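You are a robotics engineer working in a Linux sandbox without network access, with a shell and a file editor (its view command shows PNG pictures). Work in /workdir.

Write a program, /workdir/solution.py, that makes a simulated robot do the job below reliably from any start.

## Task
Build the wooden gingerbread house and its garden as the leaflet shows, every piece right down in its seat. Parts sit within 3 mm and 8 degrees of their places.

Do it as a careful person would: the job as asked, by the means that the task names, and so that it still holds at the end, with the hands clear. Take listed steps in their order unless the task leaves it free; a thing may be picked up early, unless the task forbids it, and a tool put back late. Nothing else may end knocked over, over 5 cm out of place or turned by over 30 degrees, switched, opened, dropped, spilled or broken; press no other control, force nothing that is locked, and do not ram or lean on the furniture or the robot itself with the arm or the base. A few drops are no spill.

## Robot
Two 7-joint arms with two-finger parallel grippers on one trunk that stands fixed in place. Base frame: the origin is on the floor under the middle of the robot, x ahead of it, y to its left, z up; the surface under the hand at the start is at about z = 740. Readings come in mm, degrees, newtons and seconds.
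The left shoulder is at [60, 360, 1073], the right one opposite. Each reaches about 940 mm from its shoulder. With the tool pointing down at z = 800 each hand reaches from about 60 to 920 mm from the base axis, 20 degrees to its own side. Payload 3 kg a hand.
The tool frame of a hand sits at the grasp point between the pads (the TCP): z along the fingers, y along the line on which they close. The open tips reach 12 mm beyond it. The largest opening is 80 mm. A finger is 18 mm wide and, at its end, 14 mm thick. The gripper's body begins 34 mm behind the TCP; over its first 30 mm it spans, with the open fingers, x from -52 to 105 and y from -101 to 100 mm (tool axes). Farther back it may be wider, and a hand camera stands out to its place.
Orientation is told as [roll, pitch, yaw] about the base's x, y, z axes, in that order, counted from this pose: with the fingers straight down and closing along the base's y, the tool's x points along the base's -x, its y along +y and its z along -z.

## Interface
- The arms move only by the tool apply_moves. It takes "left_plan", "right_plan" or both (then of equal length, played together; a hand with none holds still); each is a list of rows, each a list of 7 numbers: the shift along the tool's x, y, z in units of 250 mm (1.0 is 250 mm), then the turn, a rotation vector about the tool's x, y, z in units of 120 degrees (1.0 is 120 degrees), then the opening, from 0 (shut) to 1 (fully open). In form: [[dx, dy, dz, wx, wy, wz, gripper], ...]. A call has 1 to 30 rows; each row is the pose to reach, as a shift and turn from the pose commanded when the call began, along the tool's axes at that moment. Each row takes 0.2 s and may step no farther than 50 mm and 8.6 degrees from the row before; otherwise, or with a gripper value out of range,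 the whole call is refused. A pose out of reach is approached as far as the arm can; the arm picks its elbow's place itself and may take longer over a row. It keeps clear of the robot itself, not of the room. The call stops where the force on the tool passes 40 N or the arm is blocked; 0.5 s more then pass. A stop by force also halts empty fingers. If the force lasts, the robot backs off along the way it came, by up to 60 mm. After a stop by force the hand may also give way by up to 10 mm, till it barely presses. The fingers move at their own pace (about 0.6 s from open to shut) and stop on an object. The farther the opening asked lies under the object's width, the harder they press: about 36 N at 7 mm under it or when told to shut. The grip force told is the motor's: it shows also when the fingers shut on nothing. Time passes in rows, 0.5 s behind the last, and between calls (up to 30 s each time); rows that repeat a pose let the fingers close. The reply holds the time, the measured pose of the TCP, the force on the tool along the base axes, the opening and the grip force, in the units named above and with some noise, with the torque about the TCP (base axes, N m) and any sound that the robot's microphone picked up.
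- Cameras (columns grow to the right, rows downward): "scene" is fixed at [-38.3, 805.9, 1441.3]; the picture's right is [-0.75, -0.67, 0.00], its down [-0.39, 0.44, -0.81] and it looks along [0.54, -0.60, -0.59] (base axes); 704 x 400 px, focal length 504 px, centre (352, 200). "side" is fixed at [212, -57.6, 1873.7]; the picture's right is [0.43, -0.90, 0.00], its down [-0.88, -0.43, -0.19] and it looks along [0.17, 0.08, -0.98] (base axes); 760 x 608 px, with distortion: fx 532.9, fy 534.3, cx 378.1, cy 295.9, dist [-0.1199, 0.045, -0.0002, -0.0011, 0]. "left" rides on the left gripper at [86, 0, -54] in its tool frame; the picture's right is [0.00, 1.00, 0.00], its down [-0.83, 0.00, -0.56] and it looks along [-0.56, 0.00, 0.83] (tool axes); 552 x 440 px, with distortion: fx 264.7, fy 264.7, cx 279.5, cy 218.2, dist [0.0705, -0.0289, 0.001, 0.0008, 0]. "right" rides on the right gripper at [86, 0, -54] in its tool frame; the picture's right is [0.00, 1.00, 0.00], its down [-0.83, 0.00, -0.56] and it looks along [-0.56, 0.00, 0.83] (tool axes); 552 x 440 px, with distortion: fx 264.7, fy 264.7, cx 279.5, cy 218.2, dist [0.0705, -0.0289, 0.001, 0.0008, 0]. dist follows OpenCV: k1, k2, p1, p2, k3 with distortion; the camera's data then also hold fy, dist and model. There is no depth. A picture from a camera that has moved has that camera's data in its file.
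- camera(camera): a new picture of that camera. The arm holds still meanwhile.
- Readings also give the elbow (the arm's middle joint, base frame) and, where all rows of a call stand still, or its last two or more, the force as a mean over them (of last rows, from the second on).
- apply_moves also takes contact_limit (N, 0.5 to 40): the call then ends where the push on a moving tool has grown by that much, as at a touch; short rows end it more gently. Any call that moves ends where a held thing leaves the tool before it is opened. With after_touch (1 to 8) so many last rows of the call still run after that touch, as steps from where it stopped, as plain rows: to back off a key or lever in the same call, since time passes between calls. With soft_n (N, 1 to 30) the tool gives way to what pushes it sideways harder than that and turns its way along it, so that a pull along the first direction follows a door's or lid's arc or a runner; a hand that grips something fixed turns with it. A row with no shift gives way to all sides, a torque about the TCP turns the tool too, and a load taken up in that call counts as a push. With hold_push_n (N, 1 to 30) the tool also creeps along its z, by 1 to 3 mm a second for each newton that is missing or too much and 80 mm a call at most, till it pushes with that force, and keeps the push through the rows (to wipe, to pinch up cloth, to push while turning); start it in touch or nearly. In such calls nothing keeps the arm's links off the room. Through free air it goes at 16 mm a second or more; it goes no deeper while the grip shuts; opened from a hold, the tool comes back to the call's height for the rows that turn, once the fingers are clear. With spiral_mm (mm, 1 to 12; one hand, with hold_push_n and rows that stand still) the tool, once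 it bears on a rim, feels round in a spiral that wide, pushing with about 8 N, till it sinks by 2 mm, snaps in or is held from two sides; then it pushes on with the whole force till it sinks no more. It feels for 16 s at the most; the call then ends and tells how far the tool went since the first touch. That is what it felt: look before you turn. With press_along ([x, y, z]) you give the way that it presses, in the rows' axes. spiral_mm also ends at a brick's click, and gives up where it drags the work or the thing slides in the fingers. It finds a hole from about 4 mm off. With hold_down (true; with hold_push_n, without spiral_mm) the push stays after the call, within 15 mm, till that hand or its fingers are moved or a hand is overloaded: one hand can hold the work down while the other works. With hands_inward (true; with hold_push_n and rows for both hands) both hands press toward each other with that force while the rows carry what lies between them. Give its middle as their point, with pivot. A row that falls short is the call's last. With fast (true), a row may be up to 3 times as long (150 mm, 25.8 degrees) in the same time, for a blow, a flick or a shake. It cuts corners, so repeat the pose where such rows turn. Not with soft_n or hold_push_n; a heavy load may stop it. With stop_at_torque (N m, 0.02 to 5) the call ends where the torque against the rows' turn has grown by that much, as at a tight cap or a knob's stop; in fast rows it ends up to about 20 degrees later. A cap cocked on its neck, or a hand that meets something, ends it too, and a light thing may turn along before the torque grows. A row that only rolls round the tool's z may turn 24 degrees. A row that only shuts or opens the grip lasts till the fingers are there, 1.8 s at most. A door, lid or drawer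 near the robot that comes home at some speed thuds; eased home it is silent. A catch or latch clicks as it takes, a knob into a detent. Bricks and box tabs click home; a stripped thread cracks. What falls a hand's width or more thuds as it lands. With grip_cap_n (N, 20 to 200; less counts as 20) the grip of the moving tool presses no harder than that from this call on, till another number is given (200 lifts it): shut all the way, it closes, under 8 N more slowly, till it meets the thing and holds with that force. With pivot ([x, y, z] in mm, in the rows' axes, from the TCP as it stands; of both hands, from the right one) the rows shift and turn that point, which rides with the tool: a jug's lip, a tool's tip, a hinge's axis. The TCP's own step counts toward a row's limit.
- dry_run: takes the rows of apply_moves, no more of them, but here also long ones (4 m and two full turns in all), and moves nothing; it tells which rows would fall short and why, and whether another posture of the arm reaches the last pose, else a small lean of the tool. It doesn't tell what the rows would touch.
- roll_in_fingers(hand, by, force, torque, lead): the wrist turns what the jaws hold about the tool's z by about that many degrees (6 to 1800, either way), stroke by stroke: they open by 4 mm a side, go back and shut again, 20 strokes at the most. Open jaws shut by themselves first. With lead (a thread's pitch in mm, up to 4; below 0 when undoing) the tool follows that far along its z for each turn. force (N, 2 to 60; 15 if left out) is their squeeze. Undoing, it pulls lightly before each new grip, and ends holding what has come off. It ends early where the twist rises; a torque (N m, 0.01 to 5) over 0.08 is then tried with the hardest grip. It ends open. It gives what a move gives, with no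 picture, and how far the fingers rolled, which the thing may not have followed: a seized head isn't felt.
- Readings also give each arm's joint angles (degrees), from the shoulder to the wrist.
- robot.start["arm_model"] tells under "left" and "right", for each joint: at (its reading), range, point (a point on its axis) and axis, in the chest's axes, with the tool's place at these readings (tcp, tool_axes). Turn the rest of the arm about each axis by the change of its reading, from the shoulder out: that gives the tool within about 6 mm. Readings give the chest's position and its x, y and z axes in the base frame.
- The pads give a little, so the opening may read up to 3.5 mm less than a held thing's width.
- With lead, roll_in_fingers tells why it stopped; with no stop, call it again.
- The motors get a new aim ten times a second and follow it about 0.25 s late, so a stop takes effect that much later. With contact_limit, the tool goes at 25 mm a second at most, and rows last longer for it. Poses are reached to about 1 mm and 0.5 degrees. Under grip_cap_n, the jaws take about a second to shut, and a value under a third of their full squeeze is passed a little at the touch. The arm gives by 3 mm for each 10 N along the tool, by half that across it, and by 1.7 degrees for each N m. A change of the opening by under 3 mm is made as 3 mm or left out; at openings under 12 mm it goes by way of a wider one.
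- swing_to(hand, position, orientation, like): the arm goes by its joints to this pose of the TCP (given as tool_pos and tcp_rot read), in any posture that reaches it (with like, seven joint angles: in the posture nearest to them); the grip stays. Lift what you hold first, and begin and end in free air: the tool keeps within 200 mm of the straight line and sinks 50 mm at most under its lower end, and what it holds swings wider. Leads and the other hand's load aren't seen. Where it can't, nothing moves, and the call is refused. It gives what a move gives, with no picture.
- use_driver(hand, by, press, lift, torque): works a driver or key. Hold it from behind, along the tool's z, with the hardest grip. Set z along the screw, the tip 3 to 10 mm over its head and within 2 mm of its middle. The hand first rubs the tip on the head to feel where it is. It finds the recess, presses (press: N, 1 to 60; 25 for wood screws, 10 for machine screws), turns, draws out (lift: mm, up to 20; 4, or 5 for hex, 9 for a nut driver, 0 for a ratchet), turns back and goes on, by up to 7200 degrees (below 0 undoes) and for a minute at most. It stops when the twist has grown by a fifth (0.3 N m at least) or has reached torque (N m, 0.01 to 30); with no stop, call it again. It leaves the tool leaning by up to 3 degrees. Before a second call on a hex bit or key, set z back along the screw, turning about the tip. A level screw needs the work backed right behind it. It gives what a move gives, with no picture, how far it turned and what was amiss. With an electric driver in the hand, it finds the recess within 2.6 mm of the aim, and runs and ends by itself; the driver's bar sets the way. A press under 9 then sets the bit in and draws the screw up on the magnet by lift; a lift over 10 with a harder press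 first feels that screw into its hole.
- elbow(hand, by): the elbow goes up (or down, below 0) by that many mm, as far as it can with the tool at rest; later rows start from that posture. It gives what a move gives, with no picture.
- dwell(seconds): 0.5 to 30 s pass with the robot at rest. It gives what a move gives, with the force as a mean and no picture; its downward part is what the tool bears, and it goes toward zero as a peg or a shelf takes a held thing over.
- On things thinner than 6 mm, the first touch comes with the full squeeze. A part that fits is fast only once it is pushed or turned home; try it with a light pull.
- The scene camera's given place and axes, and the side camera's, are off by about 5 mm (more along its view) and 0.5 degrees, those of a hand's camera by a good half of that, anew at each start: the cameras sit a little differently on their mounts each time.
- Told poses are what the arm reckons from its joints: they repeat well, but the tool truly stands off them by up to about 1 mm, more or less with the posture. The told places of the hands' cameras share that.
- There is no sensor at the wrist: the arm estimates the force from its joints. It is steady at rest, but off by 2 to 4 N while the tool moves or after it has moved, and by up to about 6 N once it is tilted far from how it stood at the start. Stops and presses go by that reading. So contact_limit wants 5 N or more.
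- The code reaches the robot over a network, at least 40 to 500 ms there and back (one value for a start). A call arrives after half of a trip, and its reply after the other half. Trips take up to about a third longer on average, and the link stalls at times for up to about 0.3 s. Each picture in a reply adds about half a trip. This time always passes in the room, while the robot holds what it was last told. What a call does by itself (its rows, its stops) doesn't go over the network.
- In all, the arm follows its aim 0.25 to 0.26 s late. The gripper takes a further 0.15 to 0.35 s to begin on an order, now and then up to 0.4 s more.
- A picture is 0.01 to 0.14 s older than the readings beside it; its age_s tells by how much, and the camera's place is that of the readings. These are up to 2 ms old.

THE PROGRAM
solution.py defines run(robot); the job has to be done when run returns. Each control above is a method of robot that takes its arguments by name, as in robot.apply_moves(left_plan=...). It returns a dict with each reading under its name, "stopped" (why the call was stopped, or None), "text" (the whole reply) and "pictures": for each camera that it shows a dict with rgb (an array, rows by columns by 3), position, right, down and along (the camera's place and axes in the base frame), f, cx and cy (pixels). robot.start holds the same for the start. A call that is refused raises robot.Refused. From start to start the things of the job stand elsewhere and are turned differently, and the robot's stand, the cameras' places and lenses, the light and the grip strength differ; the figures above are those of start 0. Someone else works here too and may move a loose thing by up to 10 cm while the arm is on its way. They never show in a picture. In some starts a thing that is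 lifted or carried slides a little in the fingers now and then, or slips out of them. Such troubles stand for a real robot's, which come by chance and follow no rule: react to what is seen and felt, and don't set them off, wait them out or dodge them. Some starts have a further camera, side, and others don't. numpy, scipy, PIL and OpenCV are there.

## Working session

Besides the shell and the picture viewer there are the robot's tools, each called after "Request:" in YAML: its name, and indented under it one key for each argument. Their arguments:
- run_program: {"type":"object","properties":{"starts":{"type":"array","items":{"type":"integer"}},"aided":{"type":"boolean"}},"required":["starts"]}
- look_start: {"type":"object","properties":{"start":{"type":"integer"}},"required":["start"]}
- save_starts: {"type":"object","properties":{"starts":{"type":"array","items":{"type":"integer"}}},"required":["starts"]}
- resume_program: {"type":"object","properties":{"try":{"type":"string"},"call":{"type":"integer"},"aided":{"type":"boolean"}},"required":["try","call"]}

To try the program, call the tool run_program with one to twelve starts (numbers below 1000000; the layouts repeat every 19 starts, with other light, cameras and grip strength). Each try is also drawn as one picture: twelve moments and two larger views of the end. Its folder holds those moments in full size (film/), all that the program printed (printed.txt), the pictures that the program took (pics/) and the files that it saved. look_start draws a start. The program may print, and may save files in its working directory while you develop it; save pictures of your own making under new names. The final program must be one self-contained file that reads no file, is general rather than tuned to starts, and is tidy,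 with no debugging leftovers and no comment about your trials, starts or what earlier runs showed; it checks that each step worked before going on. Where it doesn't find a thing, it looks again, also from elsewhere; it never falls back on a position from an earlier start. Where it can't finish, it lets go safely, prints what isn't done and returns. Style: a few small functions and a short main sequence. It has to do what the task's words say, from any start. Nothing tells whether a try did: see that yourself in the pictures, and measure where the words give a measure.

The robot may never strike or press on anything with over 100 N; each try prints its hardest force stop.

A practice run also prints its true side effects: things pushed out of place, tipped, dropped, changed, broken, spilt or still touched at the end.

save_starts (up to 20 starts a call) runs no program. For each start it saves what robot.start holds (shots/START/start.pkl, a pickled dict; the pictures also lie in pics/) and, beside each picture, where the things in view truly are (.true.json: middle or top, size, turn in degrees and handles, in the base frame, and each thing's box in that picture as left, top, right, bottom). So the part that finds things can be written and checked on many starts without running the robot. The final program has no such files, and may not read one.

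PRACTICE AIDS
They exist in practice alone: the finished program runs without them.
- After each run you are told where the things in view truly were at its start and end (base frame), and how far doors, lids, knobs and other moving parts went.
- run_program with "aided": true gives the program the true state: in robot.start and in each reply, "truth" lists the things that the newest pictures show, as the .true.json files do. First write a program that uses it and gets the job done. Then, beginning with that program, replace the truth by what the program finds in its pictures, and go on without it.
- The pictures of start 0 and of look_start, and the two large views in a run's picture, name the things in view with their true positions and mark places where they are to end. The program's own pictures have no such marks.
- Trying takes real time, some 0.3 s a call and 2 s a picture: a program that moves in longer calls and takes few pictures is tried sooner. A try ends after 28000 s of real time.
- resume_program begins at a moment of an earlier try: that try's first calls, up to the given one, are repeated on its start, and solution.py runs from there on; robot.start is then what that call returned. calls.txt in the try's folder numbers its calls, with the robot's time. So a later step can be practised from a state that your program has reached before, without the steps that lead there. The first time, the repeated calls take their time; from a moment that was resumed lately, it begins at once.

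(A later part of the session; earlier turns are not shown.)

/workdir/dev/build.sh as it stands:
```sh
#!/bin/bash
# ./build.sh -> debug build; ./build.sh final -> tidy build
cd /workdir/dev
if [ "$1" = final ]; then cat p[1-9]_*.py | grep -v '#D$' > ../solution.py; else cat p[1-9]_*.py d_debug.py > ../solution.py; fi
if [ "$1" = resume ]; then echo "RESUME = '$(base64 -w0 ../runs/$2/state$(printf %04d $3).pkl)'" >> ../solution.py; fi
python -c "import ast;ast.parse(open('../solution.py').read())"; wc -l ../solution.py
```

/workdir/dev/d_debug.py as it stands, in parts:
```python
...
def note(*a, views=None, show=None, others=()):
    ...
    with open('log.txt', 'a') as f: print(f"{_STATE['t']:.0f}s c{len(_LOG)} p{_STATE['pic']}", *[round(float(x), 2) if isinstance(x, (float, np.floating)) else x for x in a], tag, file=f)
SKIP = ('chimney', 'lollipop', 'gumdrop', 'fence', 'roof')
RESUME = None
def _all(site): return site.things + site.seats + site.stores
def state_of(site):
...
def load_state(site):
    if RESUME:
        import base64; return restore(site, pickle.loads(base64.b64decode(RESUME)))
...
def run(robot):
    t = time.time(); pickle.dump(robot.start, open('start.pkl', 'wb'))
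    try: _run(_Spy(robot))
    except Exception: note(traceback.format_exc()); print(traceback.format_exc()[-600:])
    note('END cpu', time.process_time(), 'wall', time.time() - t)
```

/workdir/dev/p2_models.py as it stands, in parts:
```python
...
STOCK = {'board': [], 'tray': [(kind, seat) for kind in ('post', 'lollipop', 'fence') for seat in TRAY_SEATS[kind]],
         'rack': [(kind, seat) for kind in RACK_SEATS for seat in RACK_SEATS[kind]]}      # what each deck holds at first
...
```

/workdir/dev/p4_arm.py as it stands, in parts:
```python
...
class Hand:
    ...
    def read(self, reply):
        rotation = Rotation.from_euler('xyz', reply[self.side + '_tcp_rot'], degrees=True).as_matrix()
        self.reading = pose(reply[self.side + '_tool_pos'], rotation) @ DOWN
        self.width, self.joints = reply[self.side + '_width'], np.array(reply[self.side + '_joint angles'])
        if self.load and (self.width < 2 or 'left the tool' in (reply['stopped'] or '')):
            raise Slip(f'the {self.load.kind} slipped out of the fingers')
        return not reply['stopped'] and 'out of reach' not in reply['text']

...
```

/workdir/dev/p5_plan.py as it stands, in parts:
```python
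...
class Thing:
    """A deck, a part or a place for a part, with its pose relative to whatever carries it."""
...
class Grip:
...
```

```bash
cd /workdir/dev; cat p7_task.py; cat dbg.py; cat t29.py t16.py t13.py t28.py
```

```text
# ---------------------------------------------------------------- moving one part

def come_to(hand, tool, way_out, wide):
    """Brings the open fingers gently round a part; tells whether they got there."""
    hand.move(backed(tool, 25, way_out), backed(tool, 14, way_out), step=6, contact_limit=12)
    for aside in (0, 0.7, -0.7, 1.4, -1.4) if wide else (0,):
        aim = tool @ shift(y=aside)
        if wide:
            hand.settle(backed(aim, 9, way_out))
        if hand.move(backed(aim, 4, way_out), step=3 if wide else 6, contact_limit=10) and hand.move(aim, step=2, contact_limit=10):
            hand.settle(aim)
        if np.linalg.norm((hand.frame - aim)[:3, 3]) < 1.6:
            return True
        hand.move(backed(aim, 9, way_out), step=4)
    return False


def take(site, hand, part, grip, way_out):
    """Looks at a part from two distances and grips it; tells False if it had moved, so that the plan no longer fits."""
    planned, views = part.frame, []
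    for distance in (80, 36):
        hand.move(backed(part.frame @ grip.frame, distance, way_out), step=20)
        views.append(hand.look())
        site.locate(part, views)
        if np.abs(twist(inverse(planned) @ part.frame)).max() > 6:
            return False
    tool = part.frame @ grip.frame
    if come_to(hand, tool, way_out, grip.width + SPARE > OPEN):
        hand.set_opening(0)
        note('gripped', part.kind, hand.width, twist(inverse(tool) @ hand.frame))  #D
        if hand.width > 2.5 and abs(hand.width + 1 - grip.width) < 2.5 + 2 * grip.play:
            error = twist(inverse(hand.frame) @ tool) * (1, 0, 1, *((0, 1, 0) if grip.play < 1 else (1, 1, 1)))
            part.put(hand.frame @ untwist(error) @ inverse(grip.frame), hand)
            part.place, hand.load, hand.grip = None, part, grip
            return True
        hand.set_opening(grip.width + SPARE)
    site.failures.append(tool)
    hand.move(backed(tool, 25, way_out), backed(tool, 80, way_out), step=10)
    raise Trouble(f'the fingers missed the {part.kind}')


def pick(site, part, leg):
    """Grips the part and lifts it clear; tells whether it is held as planned."""
    hand, way_out, depth = leg.hand, part.way_out, part.place.depth if part.place else 0
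    part.put(part.frame @ leg.pick_twin, part.carrier)
    hand.opening = min(leg.grip.width + SPARE, OPEN)
    site.travel(hand, backed(part.frame @ leg.grip.frame, 80, way_out))
    if not take(site, hand, part, leg.grip, way_out):
        return False
    if not hand.slide((depth + 6) * way_out, 4, 20):
        raise Trouble(f'the {part.kind} does not come loose')
    hand.move(shift(*20 * way_out) @ hand.frame, step=10)
    if leg.grip not in UPRIGHT_GRIPS[part.kind]:
        check_load(site, hand, hand.look())
    return as_planned(leg)


def as_planned(leg):
    error = twist(leg.hand.load.local @ leg.grip.frame)
    return np.linalg.norm(error[:3]) < 3 and np.linalg.norm(error[3:]) < 5


def check_load(site, hand, view):
    """Measures how the part lies in the fingers, where it may have slid."""
    part, others, play = hand.load, site.solids(hand.load), hand.grip.play
    frame, share = fit(part.shape, part.frame, [view], [0.4, 0.15, 0.4, play, max(play, 0.4), play], view.tool, others, (2, 2, 1.5, 1.5))
    loose = [5, 0.15, 5, play, 7 + 2 * play, play]
    starts = view.tool @ jittered((inverse(view.tool) @ part.frame)[None], apply(inverse(part.local), np.zeros(3)), loose, 1000)
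    starts = climb(part.shape, starts, [Evidence(view)], [0.5] * 6, 8, 3)
    slid, slid_share = max((fit(part.shape, part.frame, [view], loose, view.tool, others, (3, 2, 2, 1.5, 1.5), start)
                            for start in [frame, *starts[:3]]), key=lambda result: result[1])
    note('load', part.kind, twist(inverse(view.tool) @ frame @ inverse(part.local)), share, twist(inverse(view.tool) @ slid @ inverse(part.local)), slid_share, views=[view], show=[(part.shape, slid if slid_share > share + 0.12 else frame)], others=others)  #D
    part.put(slid if slid_share > share + 0.12 else frame, hand)


def hand_over(site, leg):
    """Holds the part out, and takes it with the other hand."""
    giver, part, (taker, grip) = leg.hand, leg.hand.load, leg.taker
    site.travel(giver, leg.place.frame @ leg.grip.frame)
    check_load(site, giver, giver.look())
    tool, held = part.frame @ grip.frame, giver.grip
    if not as_planned(leg) or not taker.reaches([*sweep(taker, taker.joints, tool @ shift(z=-130), 8)[1:], tool]):
        return
    taker.opening = min(grip.width + SPARE, OPEN)
    site.go(taker, tool @ shift(z=-130))
    if take(site, taker, part, grip, -tool[:3, 2]):
        giver.load = None
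        giver.set_opening(held.width + SPARE)
        giver.move(giver.frame @ shift(z=-40), step=6, contact_limit=15)
        giver.move(giver.frame @ shift(z=-60), step=20)
        check_load(site, taker, taker.look())


def sight(site, hand, place):
    """Measures the held part and the place that it goes to, in one picture."""
    view = hand.look()
    check_load(site, hand, view)
    if place.carrier:
        site.follow(place.carrier, [view])
    for bearer in bearers_of(site, place):
        site.refit(bearer, [view], SEATED)


def insert(site, leg):
    """Lowers the held part into the place till it is right down; tells False if it has slid, so that the plan no longer fits."""
    hand, part, place, axis = leg.hand, leg.hand.load, leg.place, leg.place.way_out

    def aim(height, aside=(0, 0, 0)):
        return shift(*(height * axis + aside)) @ seat_pose(site, place) @ leg.place_twin @ inverse(part.local)

    def height():
        return (part.frame - seat_pose(site, place))[:3, 3] @ axis

    site.travel(hand, aim(place.depth + 55))
    sight(site, hand, place)
    for along, across in ((0, 0), (0, 0), (1, 0), (-1, 0), (0, 1), (0, -1), (2.2, 0), (-2.2, 0)):
        if not as_planned(leg):
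            return False
        hand.move(aim(place.depth + 12), step=15)
        sight(site, hand, place)
        sideways = unit(np.cross(hand.frame[:3, 1], axis))
        aside = along * sideways + across * np.cross(axis, sideways)
        hand.move(aim(place.depth + 3, aside), step=5)
        hand.settle(aim(place.depth + 3, aside), part.local[:3, 3])
        note('poised', part.kind, twist(inverse(seat_pose(site, place) @ leg.place_twin) @ part.frame))  #D
        free = hand.slide(-9 * axis, 1.5, 9) and height() < place.depth - 4.5
        if free and height() > 8:
            free = hand.slide((4 - height()) * axis, 5, 14)
        if free:
            hand.slide((-4 - height()) * axis, 1.5, 8)
        note('pushed', part.kind, free, twist(inverse(seat_pose(site, place) @ leg.place_twin) @ part.frame))  #D
        if height() < 1.8:
            return True
        hand.slide((place.depth + 4 - height()) * axis, 5, 25)
    site.failures += [aim(0)] * 2
    hand.move(aim(place.depth + 30), step=15)
    raise Trouble(f'the {part.kind} does not go in')


def let_go(site, leg):
    """Opens the fingers, backs off and checks that the part has stayed in the place."""
    hand, part, place = leg.hand, leg.hand.load, leg.place
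    hand.load, part.place = None, place if place.depth else None
    part.put(seat_pose(site, place) @ leg.place_twin, place.carrier)
    hand.set_opening(hand.grip.width + SPARE)
    tool = hand.frame
    hand.move(backed(tool, 15, place.way_out), step=5, contact_limit=15)
    hand.move(backed(tool, 25, place.way_out), backed(tool, 60, place.way_out), step=20)
    view = hand.look()
    if not place.depth:
        site.locate(part, [view])
        return
    site.follow(place.carrier, [view], part)
    share = site.refit(part, [view], RAISED)
    note('left', part.kind, share, twist(inverse(seat_pose(site, place) @ leg.place_twin) @ part.frame))  #D
    if share < 0.3 or not is_down(part.kind, part.frame, seat_pose(site, place)):
        site.lose(part)
        raise Trouble(f'the {part.kind} did not stay in its place')


def advance(site, part, goal, detour=False):
    """Takes a part one leg toward its goal; tells False if there is no way."""
    dump_state(site)  #D
    leg = plan(site, part, goal, detour)
    if leg: note('LEG', part.kind, leg.hand.side, round(leg.cost, 1), leg.grip.width, twist(leg.grip.frame @ DOWN), 'goal' if leg.place is goal else 'hand' if leg.taker else 'hole' if leg.place.depth else 'spot')  #D
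    if leg and (leg.hand.load or pick(site, part, leg)):
        if leg.taker:
            hand_over(site, leg)
        elif insert(site, leg):
            let_go(site, leg)
    return leg is not None


# ---------------------------------------------------------------- the job

def recover(site, trouble):
    """After trouble, lifts the hands and notes what they have lost."""
    print(f'Trying again: {trouble}.')
    note('TROUBLE', trouble)  #D
    for hand in site.hands:
        if hand.load and (isinstance(trouble, Slip) or hand.width < 2):
            part, hand.load = hand.load, None
            site.lose(part)
        if hand.frame[2, 3] < 960:
            with contextlib.suppress(Slip):
                hand.slide((0, 0, 50), 10, 20)


def candidates(site, kind):
    """The parts that may go into the next seat: the one in hand, else first those that lie about on the decks."""
    parts = [t for t in site.things if t.kind == kind and t.place not in site.seats]
    held = [hand.load for hand in site.hands if hand.load]
    return held or sorted(parts, key=lambda t: (not over(site.decks['board'], t.middle[None])[0], t.frame[2, 2] > 0.95))


def make_way(site, part):
    """Moves aside a neighbour that keeps the hand from a part; tells whether there was one."""
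    movable = [t for t in site.around(part) if t.kind in SEATS and t.place not in site.seats]
    for other in sorted(movable, key=lambda t: np.linalg.norm(t.middle - part.middle))[:3]:
        if np.linalg.norm(other.middle - part.middle) < 150:
            seat = next(seat for seat in site.seats[::-1] if seat.kind == other.kind)
            if advance(site, other, seat, detour=True):
                return True
    return False


def work_on(site, seat):
    """Does the next thing that brings a part into this seat."""
    parts = candidates(site, seat.kind)
    if parts and parts[0].kind != seat.kind:
        advance(site, parts[0], next(s for s in site.seats[::-1] if s.kind == parts[0].kind), detour=True)
    elif not parts:
        site.find(seat.kind, seat.middle)
    elif not any(advance(site, part, seat) for part in parts) and not make_way(site, parts[0]):
        raise Trouble(f'no grip brings the {seat.kind} to its seat')


def clear_ahead(site):
    """Stands the small parts in the tray which the hand could hardly get at once the house is up."""
    house = [(seat.shape, seat.frame) for seat in site.seats if seat.kind not in ('gumdrop', 'fence')]
    for part in [t for t in site.things if t.kind in ('chimney', 'gumdrop')]:
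        staying = [(t.shape, t.frame) for t in site.around(part) if t.kind not in ('post', 'wall', 'gable', 'beam', 'roof', 'gumdrop')]
        later, now = (min([way.cost for way in ways_to_pick(site, part, solids).values()], default=99)
                      for solids in (staying + house, staying))
        note('ahead', part.kind, part.middle, later, now)  #D
        for _ in range(4 * (later > now + 5)):
            try:
                if part in site.things and not part.place:
                    any(advance(site, part, store) for store in site.stores if store.kind == part.kind and site.is_empty(store))
            except Trouble as trouble:
                recover(site, trouble)


def empty_seats(site):
    return [seat for seat in site.seats if not site.part_in(seat)]


def inspect(site):
    """Looks the house and the garden over from all sides."""
    board = site.decks['board']
    views = sum((site.circle_views(hand, board.middle + 50 * Z, 1.1) for hand in site.hands), [])
    site.follow(board, views)
    site.verify(views)


def build(site):
    """Fills the seats in their order, and again any that is found empty later."""
    tries = collections.Counter()
    while site.lost or empty_seats(site):
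        try:
            site.take_stock()
            for seat in empty_seats(site)[:1]:
                tries[seat] += 1
                if tries[seat] > 16:
                    return
                work_on(site, seat)
            if not empty_seats(site):
                inspect(site)
        except Trouble as trouble:
            recover(site, trouble)
            if 'no grip' in str(trouble) and tries[seat] > 2: return  #D
            tries[None] += 1
            if tries[None] > 60:
                return


def finish(site):
    """Sets down what a hand still holds, and takes both hands away."""
    for hand in site.hands:
        with contextlib.suppress(Trouble):
            if hand.load:
                advance(site, hand.load, next(s for s in site.seats if s.kind == hand.load.kind), detour=True)
        with contextlib.suppress(Trouble):
            if hand.load:
                hand.slide((0, 0, TABLE_Z - hand.frame[2, 3]), 5, 8)
                hand.load = None
                hand.set_opening(hand.width + SPARE)
                hand.slide((0, 0, 60), 10, 20)
        with contextlib.suppress(Trouble):
            site.park(hand)


def run(robot):
    site = Site(robot)
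    try:
        if load_state(site): site.survey = site.take_stock  #D
        site.survey()
        site.take_stock()
        clear_ahead(site)
        build(site)
    except (Trouble, robot.Refused) as trouble:
        print(f'Stopped: {trouble}.')
    missing = [seat.kind for seat in empty_seats(site)] if site.seats else ['everything']
    print(f'Not done. Still to be seated: {", ".join(missing)}.' if missing else 'The house and its garden are built.')
    finish(site)
import pickle,json,sys,time,os
def note(*a,**k):
    if VERBOSE: print(*a)
VERBOSE=False
def dump_state(s): pass
for f in ('p1_geo','p2_models','p3_vision','p4_arm','p5_plan','p6_site','p7_task'):
    if os.path.exists(f'/workdir/dev/{f}.py'): exec(compile(open(f'/workdir/dev/{f}.py').read(),f'/workdir/dev/{f}.py','exec'))
from mont import mont
np.set_printoptions(precision=2,suppress=True,linewidth=170)
def load(run,n): return pickle.load(open(f'/workdir/runs/{run}/{n}.pkl','rb'))
def truth(i): return json.load(open(f'/workdir/shots/{i%19}/pics/000_scene.true.json'))['things']
def overlay(view,items,sc=3,crop=True,others=(),fingers=True,pad=25):
    im=cv2.resize(view.image[:,:,::-1].astype(np.uint8),None,fx=sc,fy=sc,interpolation=cv2.INTER_CUBIC); allp=[]
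    for shape,T in items:
        idx=visible_edges(shape,T,view,others)
        if not len(idx): continue
        px=view.project(apply(inverse(view.camera)@T,shape.edges[idx])); allp.append(px)
        _,_,_,off,st=match_edges(shape,T,view,idx,1.5)
        for p,o,s in zip(px,off,st):
            cv2.circle(im,(int((p[0]+.5)*sc*8-4),int((p[1]+.5)*sc*8-4)),9 if sc>1.5 else 4,(0,255,0) if abs(o)<1 and s>.4 else (255,0,255),-1,cv2.LINE_AA,3)
    if crop and allp:
        a=np.concatenate(allp); lo=(np.maximum(a.min(0)-pad,0)*sc).astype(int); hi=((a.max(0)+pad)*sc).astype(int); im=im[lo[1]:hi[1],lo[0]:hi[0]]
    return np.ascontiguousarray(im[::-1,::-1])
def fitin(im,w,h):
    s=min(w/im.shape[1],h/im.shape[0],1); return cv2.resize(im,None,fx=s,fy=s,interpolation=cv2.INTER_AREA)
def reading(o,side): return pose(o[side+'_tool_pos'],Rotation.from_euler('xyz',o[side+'_tcp_rot'],degrees=True).as_matrix()@np.diag([-1,1,-1.]))
def tpose(t,z): return shift(t['centre'][0],t['centre'][1],z)@turn(Z,t['yaw'])
def true_decks(i):
    t=truth(i); B=tpose(t[0],758)
    c=np.mean([x['centre'] for x in t[1:5]],0); d=np.subtract(t[4]['centre'],t[1]['centre']); Tr=shift(c[0],c[1],758)@turn(Z,np.degrees(np.arctan2(d[1],d[0])))@shift(y=-35)
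    c=np.mean([x['centre'] for x in t[5:9]],0); d=np.subtract(t[8]['centre'],t[5]['centre']); Rk=shift(c[0],c[1],758)@turn(Z,np.degrees(np.arctan2(d[1],d[0]))-90)
    return B,Tr,Rk

class H:
    def __init__(s,mount=MOUNT,width=80): s.mount=mount; s.width=width; s.tint=np.array([-.165,.205]); s.offset=pose()
def survey_views(i):
    hs={'left':H(),'right':H()}; vs={'left':[],'right':[]}
    for s,p,o in load(f'005_start{i}','survey'): vs[s].append(View(p,hs[s]))
    return hs,vs
def replies(run):
    out=[]
    with open(f'/workdir/runs/{run}/replies.pkl','rb') as f:
        while True:
            try: out.append(pickle.load(f))
            except EOFError: return out
def show_calls(run,a,b):
    for n,(name,k,r) in enumerate(replies(run),1):
        if a<=n<=b:
            s=[x[:-5] for x in k if x.endswith('_plan')] or [k.get('camera',k.get('hand','left'))]; s=s[0]
            rows=k.get(s+'_plan',[])
            print(n,name,s,len(rows),{x:y for x,y in k.items() if not x.endswith('_plan')},'t',r.get('t'),r.get(s+'_tool_pos'),r.get(s+'_tcp_rot'),'F',r.get(s+'_ft_force'),'w',r.get(s+'_width'),r.get(s+'_grip_force'),(r.get('stopped') or '')[:70])

_d=open('/workdir/dev/d_debug.py').read(); exec(_d[_d.index('def _all'):_d.index('def load_state')])
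class Dry:
    def __init__(s,run): s.start=pickle.load(open(f'/workdir/runs/{run}/start.pkl','rb'))
    def dry_run(s,**k): return {'text':''}
    Refused=KeyError
def site_at(run,call=None):
    import glob
    f=sorted(glob.glob(f'/workdir/runs/{run}/state*.pkl')); f=f[0] if call is None else [x for x in f if int(x[-8:-4])<=call][-1]
    site=restore(Site(Dry(run)),pickle.load(open(f,'rb'))); site.park=lambda h:0; return site
def views_in(run,site,calls,R=None):
    R=R or replies(run); out=[]
    for c in calls:
        name,k,r=R[c-1]; side=k['camera']; h=site.hands[side=='right']
        last=[x[2] for x in R[:c] if x[0] in('apply_moves','swing_to')][-1]; h.load=None; h.read(last)
        p=dict(r['pictures'][side]); p['rgb']=cv2.imdecode(p['rgb'],1); out.append(View(p,h))
    return out
from t16 import *
def scenario(seed,kind):
    rng=np.random.default_rng(seed); i=seed%19; site=truth_site(i)
    n=rng.choice([k for k,s in enumerate(site.seats) if s.kind==kind]); advance_to(site,n); seat=site.seats[n]
    part=candidates(site,kind)[0]; room=Room(site.solids(part)); rests=[r for r in RESTS[kind] if r[2,2]<.9 or kind in('roof','beam')]
    rests=[r for r in rests if r[2,2]>-.99 or kind=='chimney']
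    src=part.middle
    while True:
        p=src+(seat.middle-src)*min(1,rng.uniform(0,1.5))+rng.normal(size=3)*50
        f=shift(p[0],p[1],site.level_at(p[None])[0])@turn(Z,rng.uniform(0,360))@rests[rng.integers(len(rests))]@SYMMETRIES[kind][rng.integers(2)]
        if room.clearance(part.shape,shift(z=1)@f)>.5 and site.level_at(apply(f,part.shape.middle)[None])[0]==site.level_at(p[None])[0]:
            loc=apply(inverse(site.decks['board'].frame),p)
            if kind in('chimney','lollipop','gumdrop','fence') and abs(loc[0])<55 and -10<loc[1]<80: continue
            break
    part.put(f,None); part.place=None
    return site,part,seat
if __name__=='__main__':
  for kind in sys.argv[3:]:
    for seed in range(int(sys.argv[1]),int(sys.argv[2])):
        site,part,seat=scenario(seed,kind); t=time.time(); loc=apply(inverse(site.decks['board'].frame),part.middle).round(); zz=part.frame[2,2]; n=len(ways_to_pick(site,part,site.solids(part)))
        print(kind,seed,loc,round(zz,1),n,simulate(site,part,seat),round(time.time()-t),flush=True)
from t13 import *
def advance_to(site,n):
    g=site.things[-1].local
    for seat in site.seats[:n]:
        free=[t for t in site.things if t.kind==seat.kind and t.place not in site.seats]
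        if not free or seat.kind=='gumdrop': site.things.append(Thing('gumdrop',g)); free=site.things[-1:]
        part=free[0]; part.put(seat.frame,seat.carrier); part.place=seat
def explain(site,place,solids,grips,top=12):
    room=Room([*solids,(place.shape,place.frame)]); rows=[]
    cases=[(g,place.frame@tw@g.frame) for g in grips for tw in SYMMETRIES[place.kind]]
    cases=[c for c in cases if c[1][2,2]<-0.1]
    if not cases: print('no cases'); return
    T=np.array([c[1] for c in cases]); S=[h.chain.solve(shift(*40*place.way_out)@T) for h in site.hands]
    for k,(g,t) in enumerate(cases):
        p=[room.clearance(PALM,backed(t,z,place.way_out)) for z in HEIGHTS]; f=[room.clearance(fingers(g.width+SPARE),backed(t,z,place.way_out)) for z in HEIGHTS]
        w=[round(room.clearance(WRIST,h.chain.wrist(t,s[0][k]))) for h,s in zip(site.hands,S)]
        rows.append((-min(min(p),12)-3*min(min(f),1.4)+ (1+t[2,2])*2,g.width,Rotation.from_matrix((t@DOWN)[:3,:3]).as_euler('xyz',degrees=True).round(),np.round(p),round(min(f),1),'ik',S[0][1][k].round(),S[1][1][k].round(),'wrist',w,round(t[2,3]-207*t[2,2]-740)))
    for r in sorted(rows,key=lambda r:r[0])[:top]: print(*r[1:])
if __name__=='__main__':
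    i,n=int(sys.argv[1]),int(sys.argv[2]); site=truth_site(i); advance_to(site,n); seat=site.seats[n]
    part=[t for t in site.things if t.kind==seat.kind and t.place not in site.seats][0]
    print('seat',seat.kind); explain(site,seat,site.solids(part),UPRIGHT_GRIPS[seat.kind])
from dbg import *
class R:
    def dry_run(s,**k): return {'text':''}
def truth_site(i):
    r=R(); r.start=pickle.load(open(f'../shots/{i}/start.pkl','rb')); site=Site(r); site.park=lambda h:0; B,Tr,Rk=true_decks(i); t=truth(i)
    site.bounds=np.array([[min(x['centre'][0] for x in t[9:])-50,-620],[1000,640]])
    L=shift(B[0,3]+230,B[1,3],740)@turn(Z,-90)
    for k,f in(('tray',Tr),('rack',Rk),('board',B),('leaflet',L)):
        site.search=lambda *a,**kw:f; site.add_fixture(k,[])
    for k,j,z in(('beam',9,746),('roof',10,746),('roof',11,746),('chimney',12,751),('gumdrop',15,752)):
        f=tpose(t[j],z)
        if t[j]['tilt']>45: f=tpose(t[j],740)@RESTS[k][1]
        site.things.append(Thing(k,f))
    return site
def simulate(site,part,seat,n=5):
    s=''
    for _ in range(n):
        leg=plan(site,part,seat)
        if not leg: s+='FAIL'; break
        s+=f"{leg.hand.side[0]}{leg.cost:.0f}w{leg.grip.width}/{np.degrees(np.arcsin(-leg.grip.frame[2,0])):.0f}"
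        pl=leg.place; leg.hand.load=None
        if leg.taker:
            h,g=leg.taker; part.carrier,part.local,part.place,h.load,h.grip=h,inverse(g.frame),None,part,g; s+='>H>'; continue
        part.put(pl.frame if pl.depth else shift(z=-2)@pl.frame,pl.carrier); part.place=pl if pl.depth else None
        if pl is seat: break
        s+='>o>' if pl.depth else '>_>'
    for h in site.hands: h.load=None
    part.put(seat.frame,seat.carrier); part.place=seat
    return s
if __name__=='__main__':
  for i in map(int,sys.argv[1:]):
    site=truth_site(i); g=site.things[-1].local; out=[]; t=time.time()
    for seat in site.seats:
        free=candidates(site,seat.kind)
        if not free: site.things.append(Thing('gumdrop',g)); free=site.things[-1:]
        t0=time.time(); s=simulate(site,free[0],seat)
        out.append(seat.kind[:2]+':'+s+(f'({time.time()-t0:.0f}s)' if time.time()-t0>5 else ''))
    print(i,' '.join(out),round(time.time()-t),flush=True)
from t16 import *
i,n=int(sys.argv[1]),int(sys.argv[2]); site=truth_site(i); advance_to(site,n); seat=site.seats[n]
part=candidates(site,seat.kind)[0]; so=site.solids(part); print(part.middle,[(t.kind,t.middle.round()) for t in site.around(part) if np.linalg.norm(t.middle-part.middle)<170])
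g=UPRIGHT_GRIPS[part.kind] if part.frame[2,2]>.5 else []
if not part.place: g=g+fitted_grips(part.kind,part.frame,Room([*so,(part.shape,part.frame)]))
print(len(g),len(ways_to_pick(site,part,so))); explain(site,part,so,g,6)
print('seat'); explain(site,seat,so,UPRIGHT_GRIPS[seat.kind],4)
```

```bash
cd /workdir/dev; python - <<'E'
s=open('d_debug.py').read()
s=s.replace("SKIP = ('chimney', 'lollipop', 'gumdrop', 'fence', 'roof')\n","")
old=s[s.index("def _all(site)"):s.index("def load_state")]
new='''def _all(site): return site.things + site.seats + site.stores + site.lost
def state_of(site):
    everything = _all(site)
    everything += [t.place for t in site.things if t.place and t.place not in everything]
    ix = lambda t: None if t is None else t.side if isinstance(t, Hand) else everything.index(t)
    return dict(n=(len(site.things), len(site.seats), len(site.stores), len(site.lost)), bounds=site.bounds, failures=site.failures,
                things=[(t.kind, t.local, ix(t.carrier), t.depth, ix(t.place) if t not in site.lost else None) for t in everything],
                loads=[(ix(h.load), h.grip and vars(h.grip)) for h in site.hands],
                hands=[{k: getattr(h, k) for k in ('mount', 'tint', 'offset', 'bias', 'opening', 'reading', 'width', 'joints')} for h in site.hands])
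def dump_state(site): pickle.dump(state_of(site), open(f'state{len(_LOG):04d}.pkl', 'wb'))
def restore(site, st):
    ts = [Thing(k, l, None, d) for k, l, c, d, p in st['things']]
    for t, (k, l, c, d, p) in zip(ts, st['things']):
        t.carrier = None if c is None else site.hands[c == 'right'] if isinstance(c, str) else ts[c]; t.place = None if p is None else ts[p]
    a, b, c, d = (*st['n'], 0)[:4]; site.things, site.seats, site.stores = ts[:a], ts[a:a + b], ts[a + b:a + b + c]; site.bounds = st['bounds']
    site.lost = ts[a + b + c:a + b + c + d]; site.failures = st.get('failures', [])
    site.decks = {t.kind: t for t in site.things if t.kind in STOCK}
    for h, d in zip(site.hands, st['hands']): vars(h).update(d)
    for h, (l, g) in zip(site.hands, st.get('loads', [])): h.load = None if l is None else ts[l]; h.grip = g and Grip(**g)
    return site
'''
s=s.replace(old,new)
s=s.replace("note('END cpu', time.process_time(), 'wall', time.time() - t)","import resource; note('END cpu', time.process_time(), 'wall', time.time() - t, 'rss', resource.getrusage(resource.RUSAGE_SELF).ru_maxrss // 1024)")
open('d_debug.py','w').write(s)
s=open('p7_task.py').read()
s=s.replace("""        if load_state(site): site.survey = site.take_stock  #D
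""","""        if load_state(site): site.survey = site.take_stock; globals()['clear_ahead'] = lambda site: 0  #D
""")
open('p7_task.py','w').write(s)
E
./build.sh; cat ovs.py
```

```text
1897 ../solution.py
import sys,cv2,numpy as np
run=sys.argv[1]; args=sys.argv[2:]; crop=None
if ',' in args[0]: crop=list(map(int,args[0].split(','))); args=args[1:]
ims=[]
for a in args:
    im=cv2.imread(f'/workdir/runs/{run}/ov{int(a):04d}.jpg')
    if crop: im=im[crop[1]:crop[3],crop[0]:crop[2]]
    im=np.ascontiguousarray(im); cv2.putText(im,a,(5,30),0,1,(0,255,255),2); ims.append(im)
n=len(ims); c=min(n,2 if n in(2,4) else 3)
while len(ims)%c: ims.append(ims[0]*0)
M=np.vstack([np.hstack(ims[k:k+c]) for k in range(0,len(ims),c)]); s=min(1,1400/M.shape[1],1100/M.shape[0])
cv2.imwrite('/tmp/m.png',cv2.resize(M,None,fx=s,fy=s,interpolation=cv2.INTER_AREA))
```

Request:
run_program:
  starts: [3,4]

```text
start 3: the program ran to its end; ended at 625 s after 384 calls; force stops 0; side effects: none; picture: runs/010_start3/film.png
truly, at the start (base frame, mm): snowy base board middle [628.0, -70.0, 749.0], turned -90.0 degrees; grooved corner post middle [662.0, -276.0, 787.0], turned -90.0 degrees; grooved corner post middle [662.0, -336.0, 787.0], turned -90.0 degrees; grooved corner post middle [663.0, -396.0, 787.0], turned -90.0 degrees; grooved corner post middle [663.0, -456.0, 787.0], turned -90.0 degrees; window wall middle [598.0, 261.0, 788.0], turned -104.0 degrees; window wall middle [647.0, 249.0, 788.0], turned -104.0 degrees; door gable middle [695.0, 237.0, 809.0], turned -104.0 degrees; door gable middle [744.0, 225.0, 809.0], turned -104.0 degrees; white ridge beam middle [455.0, -23.0, 753.0], turned 158.0 degrees; roof panel middle [490.0, 138.0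, 756.0], turned -2.0 degrees; roof panel middle [472.0, 301.0, 756.0], turned 108.0 degrees; red chimney middle [747.0, -522.0, 751.0], turned 55.0 degrees; wooden lollipop middle [732.0, -316.0, 791.0], turned -90.0 degrees; wooden lollipop middle [733.0, -416.0, 791.0], turned -90.0 degrees; wooden gumdrop middle [621.0, -229.0, 756.0], turned -62.0 degrees
truly, at the end (base frame, mm): snowy base board middle [628.0, -70.0, 749.0], turned -90.0 degrees; grooved corner post middle [708.0, -15.0, 787.0], turned 90.0 degrees; grooved corner post middle [708.0, -125.0, 787.0], turned 91.0 degrees; grooved corner post middle [618.0, -15.0, 787.0], turned 0.0 degrees; grooved corner post middle [618.0, -125.0, 787.0], turned 89.0 degrees; window wall middle [662.0, -15.0, 801.0], turned 0.0 degrees; window wall middle [663.0, -125.0, 801.0], turned 0.0 degrees; door gable middle [708.0, -70.0, 822.0], turned -90.0 degrees; door gable middle [618.0, -70.0, 822.0], turned -90.0 degrees; white ridge beam middle [662.0, -70.0, 883.0], turned -90.0 degrees; roof panel middle [663.0, -20.0, 868.0], turned 90.0 degrees; roof panel middle [664.0, -119.0, 868.0], turned -90.0 degrees; red chimney middle [747.0, -522.0, 751.0], turned 55.0 degrees; wooden lollipop middle [732.0, -316.0, 791.0], turned -90.0 degrees; wooden lollipop middle [733.0, -416.0, 791.0], turned -90.0 degrees; wooden gumdrop middle [621.0, -229.0, 756.0], turned -62.0 degrees
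Trying again: no grip brings the chimney to its seat.
Trying again: no grip brings the chimney to its seat.
Trying again: no grip brings the chimney to its seat.
Not done. Still to be seated: chimney, lollipop, lollipop, gumdrop, gumdrop, gumdrop, gumdrop, fence, fence.

start 4: the program ran to its end; ended at 320 s after 185 calls; force stops 0; side effects: none; picture: runs/010_start4/film.png
truly, at the start (base frame, mm): snowy base board middle [643.0, 85.0, 749.0], turned -88.0 degrees; grooved corner post middle [672.0, -112.0, 787.0], turned -96.0 degrees; grooved corner post middle [666.0, -172.0, 787.0], turned -96.0 degrees; grooved corner post middle [660.0, -232.0, 787.0], turned -96.0 degrees; grooved corner post middle [654.0, -292.0, 787.0], turned -96.0 degrees; window wall middle [628.0, 369.0, 788.0], turned -87.0 degrees; window wall middle [678.0, 372.0, 788.0], turned -87.0 degrees; door gable middle [728.0, 374.0, 809.0], turned -87.0 degrees; door gable middle [778.0, 377.0, 809.0], turned -87.0 degrees; white ridge beam middle [477.0, 116.0, 753.0], turned -161.0 degrees; roof panel middle [485.0, 338.0, 756.0], turned -15.0 degrees; roof panel middle [508.0, 482.0, 756.0], turned 70.0 degrees; red chimney middle [548.0, -375.0, 763.0], turned 111.0 degrees; wooden lollipop middle [738.0, -159.0, 791.0], turned -96.0 degrees; wooden lollipop middle [728.0, -259.0, 791.0], turned -96.0 degrees; wooden gumdrop middle [628.0, -401.0, 756.0], turned -104.0 degrees
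truly, at the end (base frame, mm): snowy base board middle [643.0, 85.0, 749.0], turned -88.0 degrees; grooved corner post middle [690.0, 52.0, 768.0], turned -165.0 degrees; grooved corner post middle [721.0, 142.0, 787.0], turned 91.0 degrees; grooved corner post middle [725.0, 32.0, 787.0], turned -178.0 degrees; grooved corner post middle [631.0, 139.0, 787.0], turned 92.0 degrees; window wall middle [628.0, 369.0, 788.0], turned -87.0 degrees; window wall middle [678.0, 372.0, 788.0], turned -87.0 degrees; door gable middle [728.0, 374.0, 809.0], turned -87.0 degrees; door gable middle [778.0, 377.0, 809.0], turned -87.0 degrees; white ridge beam middle [477.0, 116.0, 753.0], turned -161.0 degrees; roof panel middle [485.0, 338.0, 756.0], turned -15.0 degrees; roof panel middle [508.0, 482.0, 756.0], turned 70.0 degrees; red chimney middle [548.0, -375.0, 763.0], turned 111.0 degrees; wooden lollipop middle [738.0, -159.0, 791.0], turned -96.0 degrees; wooden lollipop middle [728.0, -259.0, 791.0], turned -96.0 degrees; wooden gumdrop middle [628.0, -401.0, 756.0], turned -104.0 degrees
Trying again: the post slipped out of the fingers.
Trying again: no grip brings the post to its seat.
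Trying again: no grip brings the post to its seat.
Trying again: no grip brings the post to its seat.
Not done. Still to be seated: post, wall, wall, gable, gable, beam, roof, roof, chimney, lollipop, lollipop, gumdrop, gumdrop, gumdrop, gumdrop, fence, fence.
```

```bash
cd /workdir/runs; grep -v -E 'refit|follow|load|poised' 010_start3/log.txt | cut -c1-200 | head -80; tail -3 010_start3/log.txt; echo; grep -A30 TROUBLE 010_start4/log.txt | cut -c1-220 | head -50; tail -1 010_start4/log.txt
```

```text
33s c22 p10 search tray [(array([ 626., -367.,  789.]), 1.0, 0.98), (array([ 626., -367.,  789.]), 1.0, 0.98), (array([ 631., -368.,  789.]), 1.0, 0.42), (array([ 695., -367.,  789.]), 1.0, 0.32)]  #1
33s c22 p10 search rack [(array([670., 247., 805.]), 1.0, 0.63), (array([670., 247., 805.]), 1.0, 0.62), (array([670., 247., 805.]), 1.0, 0.59), (array([670., 247., 804.]), 1.0, 0.59)]  #2
33s c22 p10 search board [(array([627., -69., 747.]), 1.0, 1.45), (array([627., -70., 748.]), 1.0, 1.42), (array([628., -68., 747.]), 1.0, 1.4), (array([627., -70., 748.]), 1.0, 1.39)]  #3
33s c22 p10 search leaflet [(array([ 939., -198.,  869.]), 1.0, 0.98), (array([ 939., -198.,  869.]), 1.0, 0.85), (array([ 943., -172.,  869.]), 1.0, 0.82), (array([ 943., -171.,  869.]), 1.0, 0.79)] 
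92s c44 p20 mount left [-4.76 -1.22  5.72  0.36 -0.07  0.38] [-0.    0.    0.42] [-0.17  0.22] 
92s c44 p20 mount right [-3.81 -0.74  9.22  0.02 -0.08 -0.2 ] [ 0.61  1.19 -0.12] [-0.18  0.21] 
92s c44 p20 search roof [(array([471., 303., 756.]), 1.0, 1.07), (array([471., 303., 756.]), 1.0, 1.07), (array([471., 303., 756.]), 1.0, 1.07), (array([471., 303., 756.]), 1.0, 1.06)]  #8
92s c44 p20 search roof [(array([490., 139., 757.]), 1.0, 1.07), (array([490., 140., 757.]), 1.0, 1.06), (array([489., 139., 757.]), 1.0, 1.06), (array([489., 139., 757.]), 1.0, 1.05)]  #9
92s c44 p20 search beam [(array([454., -22., 754.]), 1.0, 1.74), (array([454., -22., 754.]), 1.0, 1.74), (array([454., -22., 754.]), 1.0, 1.74), (array([454., -22., 753.]), 1.0, 1.74)]  #10
92s c44 p20 search chimney [(array([ 993., -443.,  751.]), 0.07, 0.58), (array([ 748., -520.,  751.]), 0.07, 0.51), (array([ 748., -520.,  751.]), 0.07, 0.51), (array([ 748., -520.,  751.]), 0.07, 0.5
92s c44 p20 search gumdrop [(array([ 767., -121.,  756.]), 1.0, 0.89), (array([ 767., -121.,  756.]), 1.0, 0.87), (array([ 767., -121.,  756.]), 1.0, 0.86), (array([ 767., -121.,  756.]), 1.0, 0.85)] 
92s c44 p20 search gumdrop [(array([ 443., -302.,  757.]), 1.0, 0.85), (array([ 443., -302.,  757.]), 1.0, 0.81), (array([ 443., -302.,  757.]), 1.0, 0.8), (array([ 443., -302.,  757.]), 1.0, 0.8)]  #
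92s c44 p20 search gumdrop [(array([ 621., -227.,  757.]), 1.0, 0.75), (array([ 621., -227.,  757.]), 1.0, 0.72), (array([ 621., -227.,  757.]), 1.0, 0.71), (array([ 621., -227.,  757.]), 1.0, 0.7)]  
92s c44 p20 search gumdrop [(array([ 789., -316.,  757.]), 1.0, 0.61), (array([ 789., -316.,  757.]), 1.0, 0.58), (array([ 789., -316.,  757.]), 1.0, 0.58), (array([ 788., -316.,  757.]), 1.0, 0.56)] 
92s c44 p20 ahead chimney [ 993.13 -443.08  750.8 ] 99 99 
92s c44 p20 ahead gumdrop [ 766.74 -120.95  756.22] 3.61 0.0 
92s c44 p20 ahead gumdrop [ 442.89 -301.96  756.56] 0.0 0.0 
92s c44 p20 ahead gumdrop [ 621.07 -227.15  757.14] 0.71 0.0 
92s c44 p20 ahead gumdrop [ 788.56 -316.22  756.54] 1.28 1.28 
128s c47 p20 LEG post right 0.0 20 [ 0.  0. 59.  0. -0.  0.] goal 
146s c61 p22 gripped post 19.6 [ 0.15 -0.42  0.22 -0.02 -0.1   0.02] 
163s c71 p24 pushed post True [-0.34  0.42 -0.05 -0.02  0.46 -0.11] 
167s c75 p25 left post 0.89 [ 0.03  0.24 -0.06 -0.04 -0.15 -0.13] 
167s c76 p25 LEG post right 0.0 20 [ 0.  0. 59.  0. -0.  0.] goal 
186s c90 p27 gripped post 19.6 [ 0.04  0.83  0.39 -0.35 -0.15  0.05] 
205s c103 p29 pushed post True [ 0.2   0.22 -0.16 -0.    0.29  0.35] 
210s c107 p30 left post 0.9 [-0.15  0.3  -0.15  0.14 -0.    0.44] 
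210s c108 p30 LEG post right 0.0 20 [ 0.  0. 59.  0. -0.  0.] goal 
227s c120 p32 gripped post 19.6 [-0.4  -0.68  0.21 -0.07 -0.07  0.24] 
255s c135 p34 pushed post True [-0.22  0.21 -0.17 -0.05 -0.13  0.09] 
259s c139 p35 left post 0.8 [ 0.15 -0.26 -0.69 -0.1  -0.07 -0.1 ] 
259s c140 p35 LEG post right 0.0 20 [ 0.  0. 59.  0. -0.  0.] goal 
286s c156 p37 gripped post 19.6 [ 0.6   0.59  0.3   0.23 -0.22  0.02] 
304s c167 p39 pushed post True [ 0.52 -0.08 -0.23  0.31 -0.15  0.3 ] 
308s c171 p40 left post 0.81 [ 0.28 -0.3  -0.45  0.09 -0.09  0.16] 
316s c174 p40 LEG wall left 6.2 6 [-26.   0.  81.   0. -35.   0.] goal 
332s c187 p42 gripped wall 5.5 [-0.68 -0.52 -0.26 -0.42  0.04 -0.12] 
351s c198 p44 pushed wall True [ 0.59 -0.72 -0.62  0.04 -0.04 -0.18] 
355s c202 p45 left wall 0.84 [ 0.19 -0.31 -0.68  0.09 -0.23 -0.32] 
355s c203 p45 LEG wall left 6.2 6 [26.  0. 81.  0. 35.  0.] goal 
372s c216 p47 gripped wall 5.5 [-0.45 -0.21 -0.13  0.12  0.12  0.1 ] 
400s c231 p49 pushed wall True [-0.2   0.29 -1.   -0.01  0.21 -0.11] 
403s c235 p50 left wall 0.84 [-0.26 -0.2  -1.19 -0.5   0.67 -0.01] 
403s c236 p50 LEG gable left 0.0 6 [  0.   0. 108.   0.  -0.   0.] goal 
419s c249 p52 gripped gable 5.5 [-0.5   0.54  0.36  0.29 -0.36  0.04] 
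437s c263 p54 pushed gable True [ 0.42 -0.15 -1.05 -0.16 -0.02 -0.32] 
442s c267 p55 left gable 0.82 [-0.01 -0.1  -0.86 -0.05  0.04 -0.18] 
442s c268 p55 LEG gable left 0.0 6 [  0.   0. 108.   0.  -0.   0.] goal 
453s c277 p57 gripped gable 5.5 [-0.05  0.03  0.29  0.09  0.16 -0.37] 
471s c287 p59 pushed gable True [ 0.25  0.8   0.65 -0.13 -0.04  0.43] 
475s c291 p60 left gable 0.86 [ 0.4  -0.4  -0.46 -0.23 -0.07  0.26] 
475s c292 p60 LEG beam left 0.0 14 [ 0.  0. 13.  0. -0. 90.] goal 
487s c301 p62 gripped beam 13.7 [ 0.24 -0.45  0.35 -0.18 -0.03 -0.15] 
504s c313 p64 pushed beam True [ 0.5   0.36 -1.28 -0.24 -0.47  0.02] 
508s c317 p65 left beam 0.86 [ 0.07 -0.67 -0.92 -0.24  0.19  0.03] 
522s c321 p65 LEG roof right 2.6 18 [  -1.8     0.     22.6   -15.66   -0.   -179.32] goal 
541s c334 p67 gripped roof 16.6 [ 0.01 -0.2   0.8  -0.26 -0.44 -0.07] 
563s c347 p70 pushed roof True [ 0.96 -1.01 -0.19 -0.25 -0.03 -0.12] 
568s c351 p71 left roof 0.95 [-0.27 -0.73 -0.7  -0.24 -0.1  -0.3 ] 
578s c353 p71 LEG roof left 2.6 18 [   1.81    0.     22.6    15.59    0.   -179.32] goal 
596s c367 p73 gripped roof 16.6 [ 0.15 -0.8  -0.91  0.02 -0.04 -0.09] 
611s c378 p76 pushed roof True [-0.62 -1.16 -0.37  0.3   0.09  0.16] 
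615s c382 p77 left roof 0.92 [ 0.53 -0.24  0.04  0.27  0.07 -0.18] 
615s c382 p77 TROUBLE no grip brings the chimney to its seat 
619s c383 p77 TROUBLE no grip brings the chimney to its seat 
619s c383 p77 TROUBLE no grip brings the chimney to its seat 
625s c384 p77 END cpu 127.5 wall 737.28 rss 273 
619s c383 p77 TROUBLE no grip brings the chimney to its seat 
619s c383 p77 TROUBLE no grip brings the chimney to its seat 
625s c384 p77 END cpu 127.5 wall 737.28 rss 273 

142s c62 p22 TROUBLE the post slipped out of the fingers 
160s c71 p26 refit lollipop [-0.08 -0.37 -0.57 -0.   -0.01 -0.07] 0.69  #20
160s c71 p26 refit fence [0.15 0.25 0.45 0.96 0.02 0.6 ] 0.82  #21
160s c71 p26 search post [(array([ 917., -101.,  787.]), -0.91, 0.71), (array([ 920., -103.,  784.]), -0.84, 0.71), (array([ 918., -101.,  786.]), -0.89, 0.69), (array([ 920., -102.,  787.]), -0.88, 0.69)]  #22
160s c71 p26 search post [(array([ 919., -102.,  787.]), -0.88, 0.71), (array([ 921., -103.,  787.]), -0.83, 0.7), (array([ 918., -101.,  786.]), -0.89, 0.7), (array([ 919., -102.,  787.]), -0.88, 0.67)]  #23
160s c72 p26 LEG post left 0.2 20 [  0.   0.  59.   0. -10.   0.] goal 
174s c75 p27 follow tray [-0.08 -0.17  0.34 -0.01 -0.06 -0.01] 0.77  #24
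174s c75 p27 refit post [ 0.34 -0.03 -0.05 -0.01 -0.3  -0.23] 0.82  #25
175s c77 p28 follow tray [ 0.17  0.03 -0.2  -0.02 -0.01  0.  ] 0.77  #26
175s c77 p28 refit post [-0.19  0.02 -0.1   0.    0.29  0.15] 0.85  #27
181s c81 p28 gripped post 19.7 [-0.29  0.06 -0.35  0.4   0.17 -0.22] 
190s c86 p29 load post [-0.35  0.01 -0.12  0.03 -0.04 -0.06] 0.81 [-0.57  0.01 -0.01  0.03  0.07 -0.06] 0.81  #28
190s c86 p29 follow board [ 0.25 -0.18 -0.21 -0.11  0.08 -0.01] 0.87  #29
192s c88 p30 load post [-0.16 -0.01  0.11 -0.01  0.02 -0.04] 0.82 [-0.4  -0.    0.27 -0.    0.24 -0.04] 0.81  #30
192s c88 p30 follow board [ 0.04 -0.08  0.04  0.07 -0.    0.  ] 0.76  #31
196s c93 p30 poised post [-1.02  0.23 15.75  0.13  0.44  0.15] 
198s c94 p30 pushed post False [ 0.32  0.79 11.25  0.03  0.14  0.14] 
200s c97 p31 load post [-0.1   0.01  0.05 -0.01  0.02 -0.07] 0.81 [-0.26  0.02  0.16 -0.01  0.21 -0.07] 0.8  #32
200s c97 p31 follow board [-0.27  0.22 -0.06 -0.05 -0.02  0.01] 0.76  #33
204s c102 p31 poised post [ 0.92 -0.23 14.12  0.2  -0.34 -0.26] 
206s c103 p31 pushed post False [ 0.44  0.29 11.12  0.2  -0.24 -0.26] 
208s c106 p32 load post [-0.06  0.01  0.02  0.    0.07 -0.03] 0.81 [-0.22  0.01  0.13 -0.01  0.28 -0.05] 0.81  #34
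208s c106 p32 follow board [ 0.22 -0.33  0.03 -0.    0.02 -0.  ] 0.76  #35
212s c111 p32 poised post [ 0.1  -0.07 15.91  0.11  0.56 -0.35] 
216s c113 p32 pushed post True [ 0.53  0.22 -0.39  0.11  0.56 -0.35] 
220s c117 p33 follow board [-0.15  0.04 -0.18  0.01 -0.03 -0.02] 0.78  #36
220s c117 p33 refit post [ 0.58  0.21 -0.92  0.08  0.52 -0.69] 0.81  #37
220s c117 p33 left post 0.81 [ 0.58  0.21 -0.92  0.08  0.52 -0.69] 
228s c120 p33 LEG post right 0.0 20 [ 0.  0. 59.  0. -0.  0.] goal 
234s c123 p34 follow tray [ 0.25  0.26  0.1   0.08 -0.06  0.03] 0.83  #38
234s c123 p34 refit post [ 0.32 -0.04 -0.45 -0.09  0.01  0.09] 0.83  #39
--
305s c180 p43 TROUBLE no grip brings the post to its seat 
308s c181 p43 TROUBLE no grip brings the post to its seat 
310s c182 p43 TROUBLE no grip brings the post to its seat 
320s c185 p43 END cpu 96.27 wall 371.58 rss 273 
320s c185 p43 END cpu 96.27 wall 371.58 rss 273 
```

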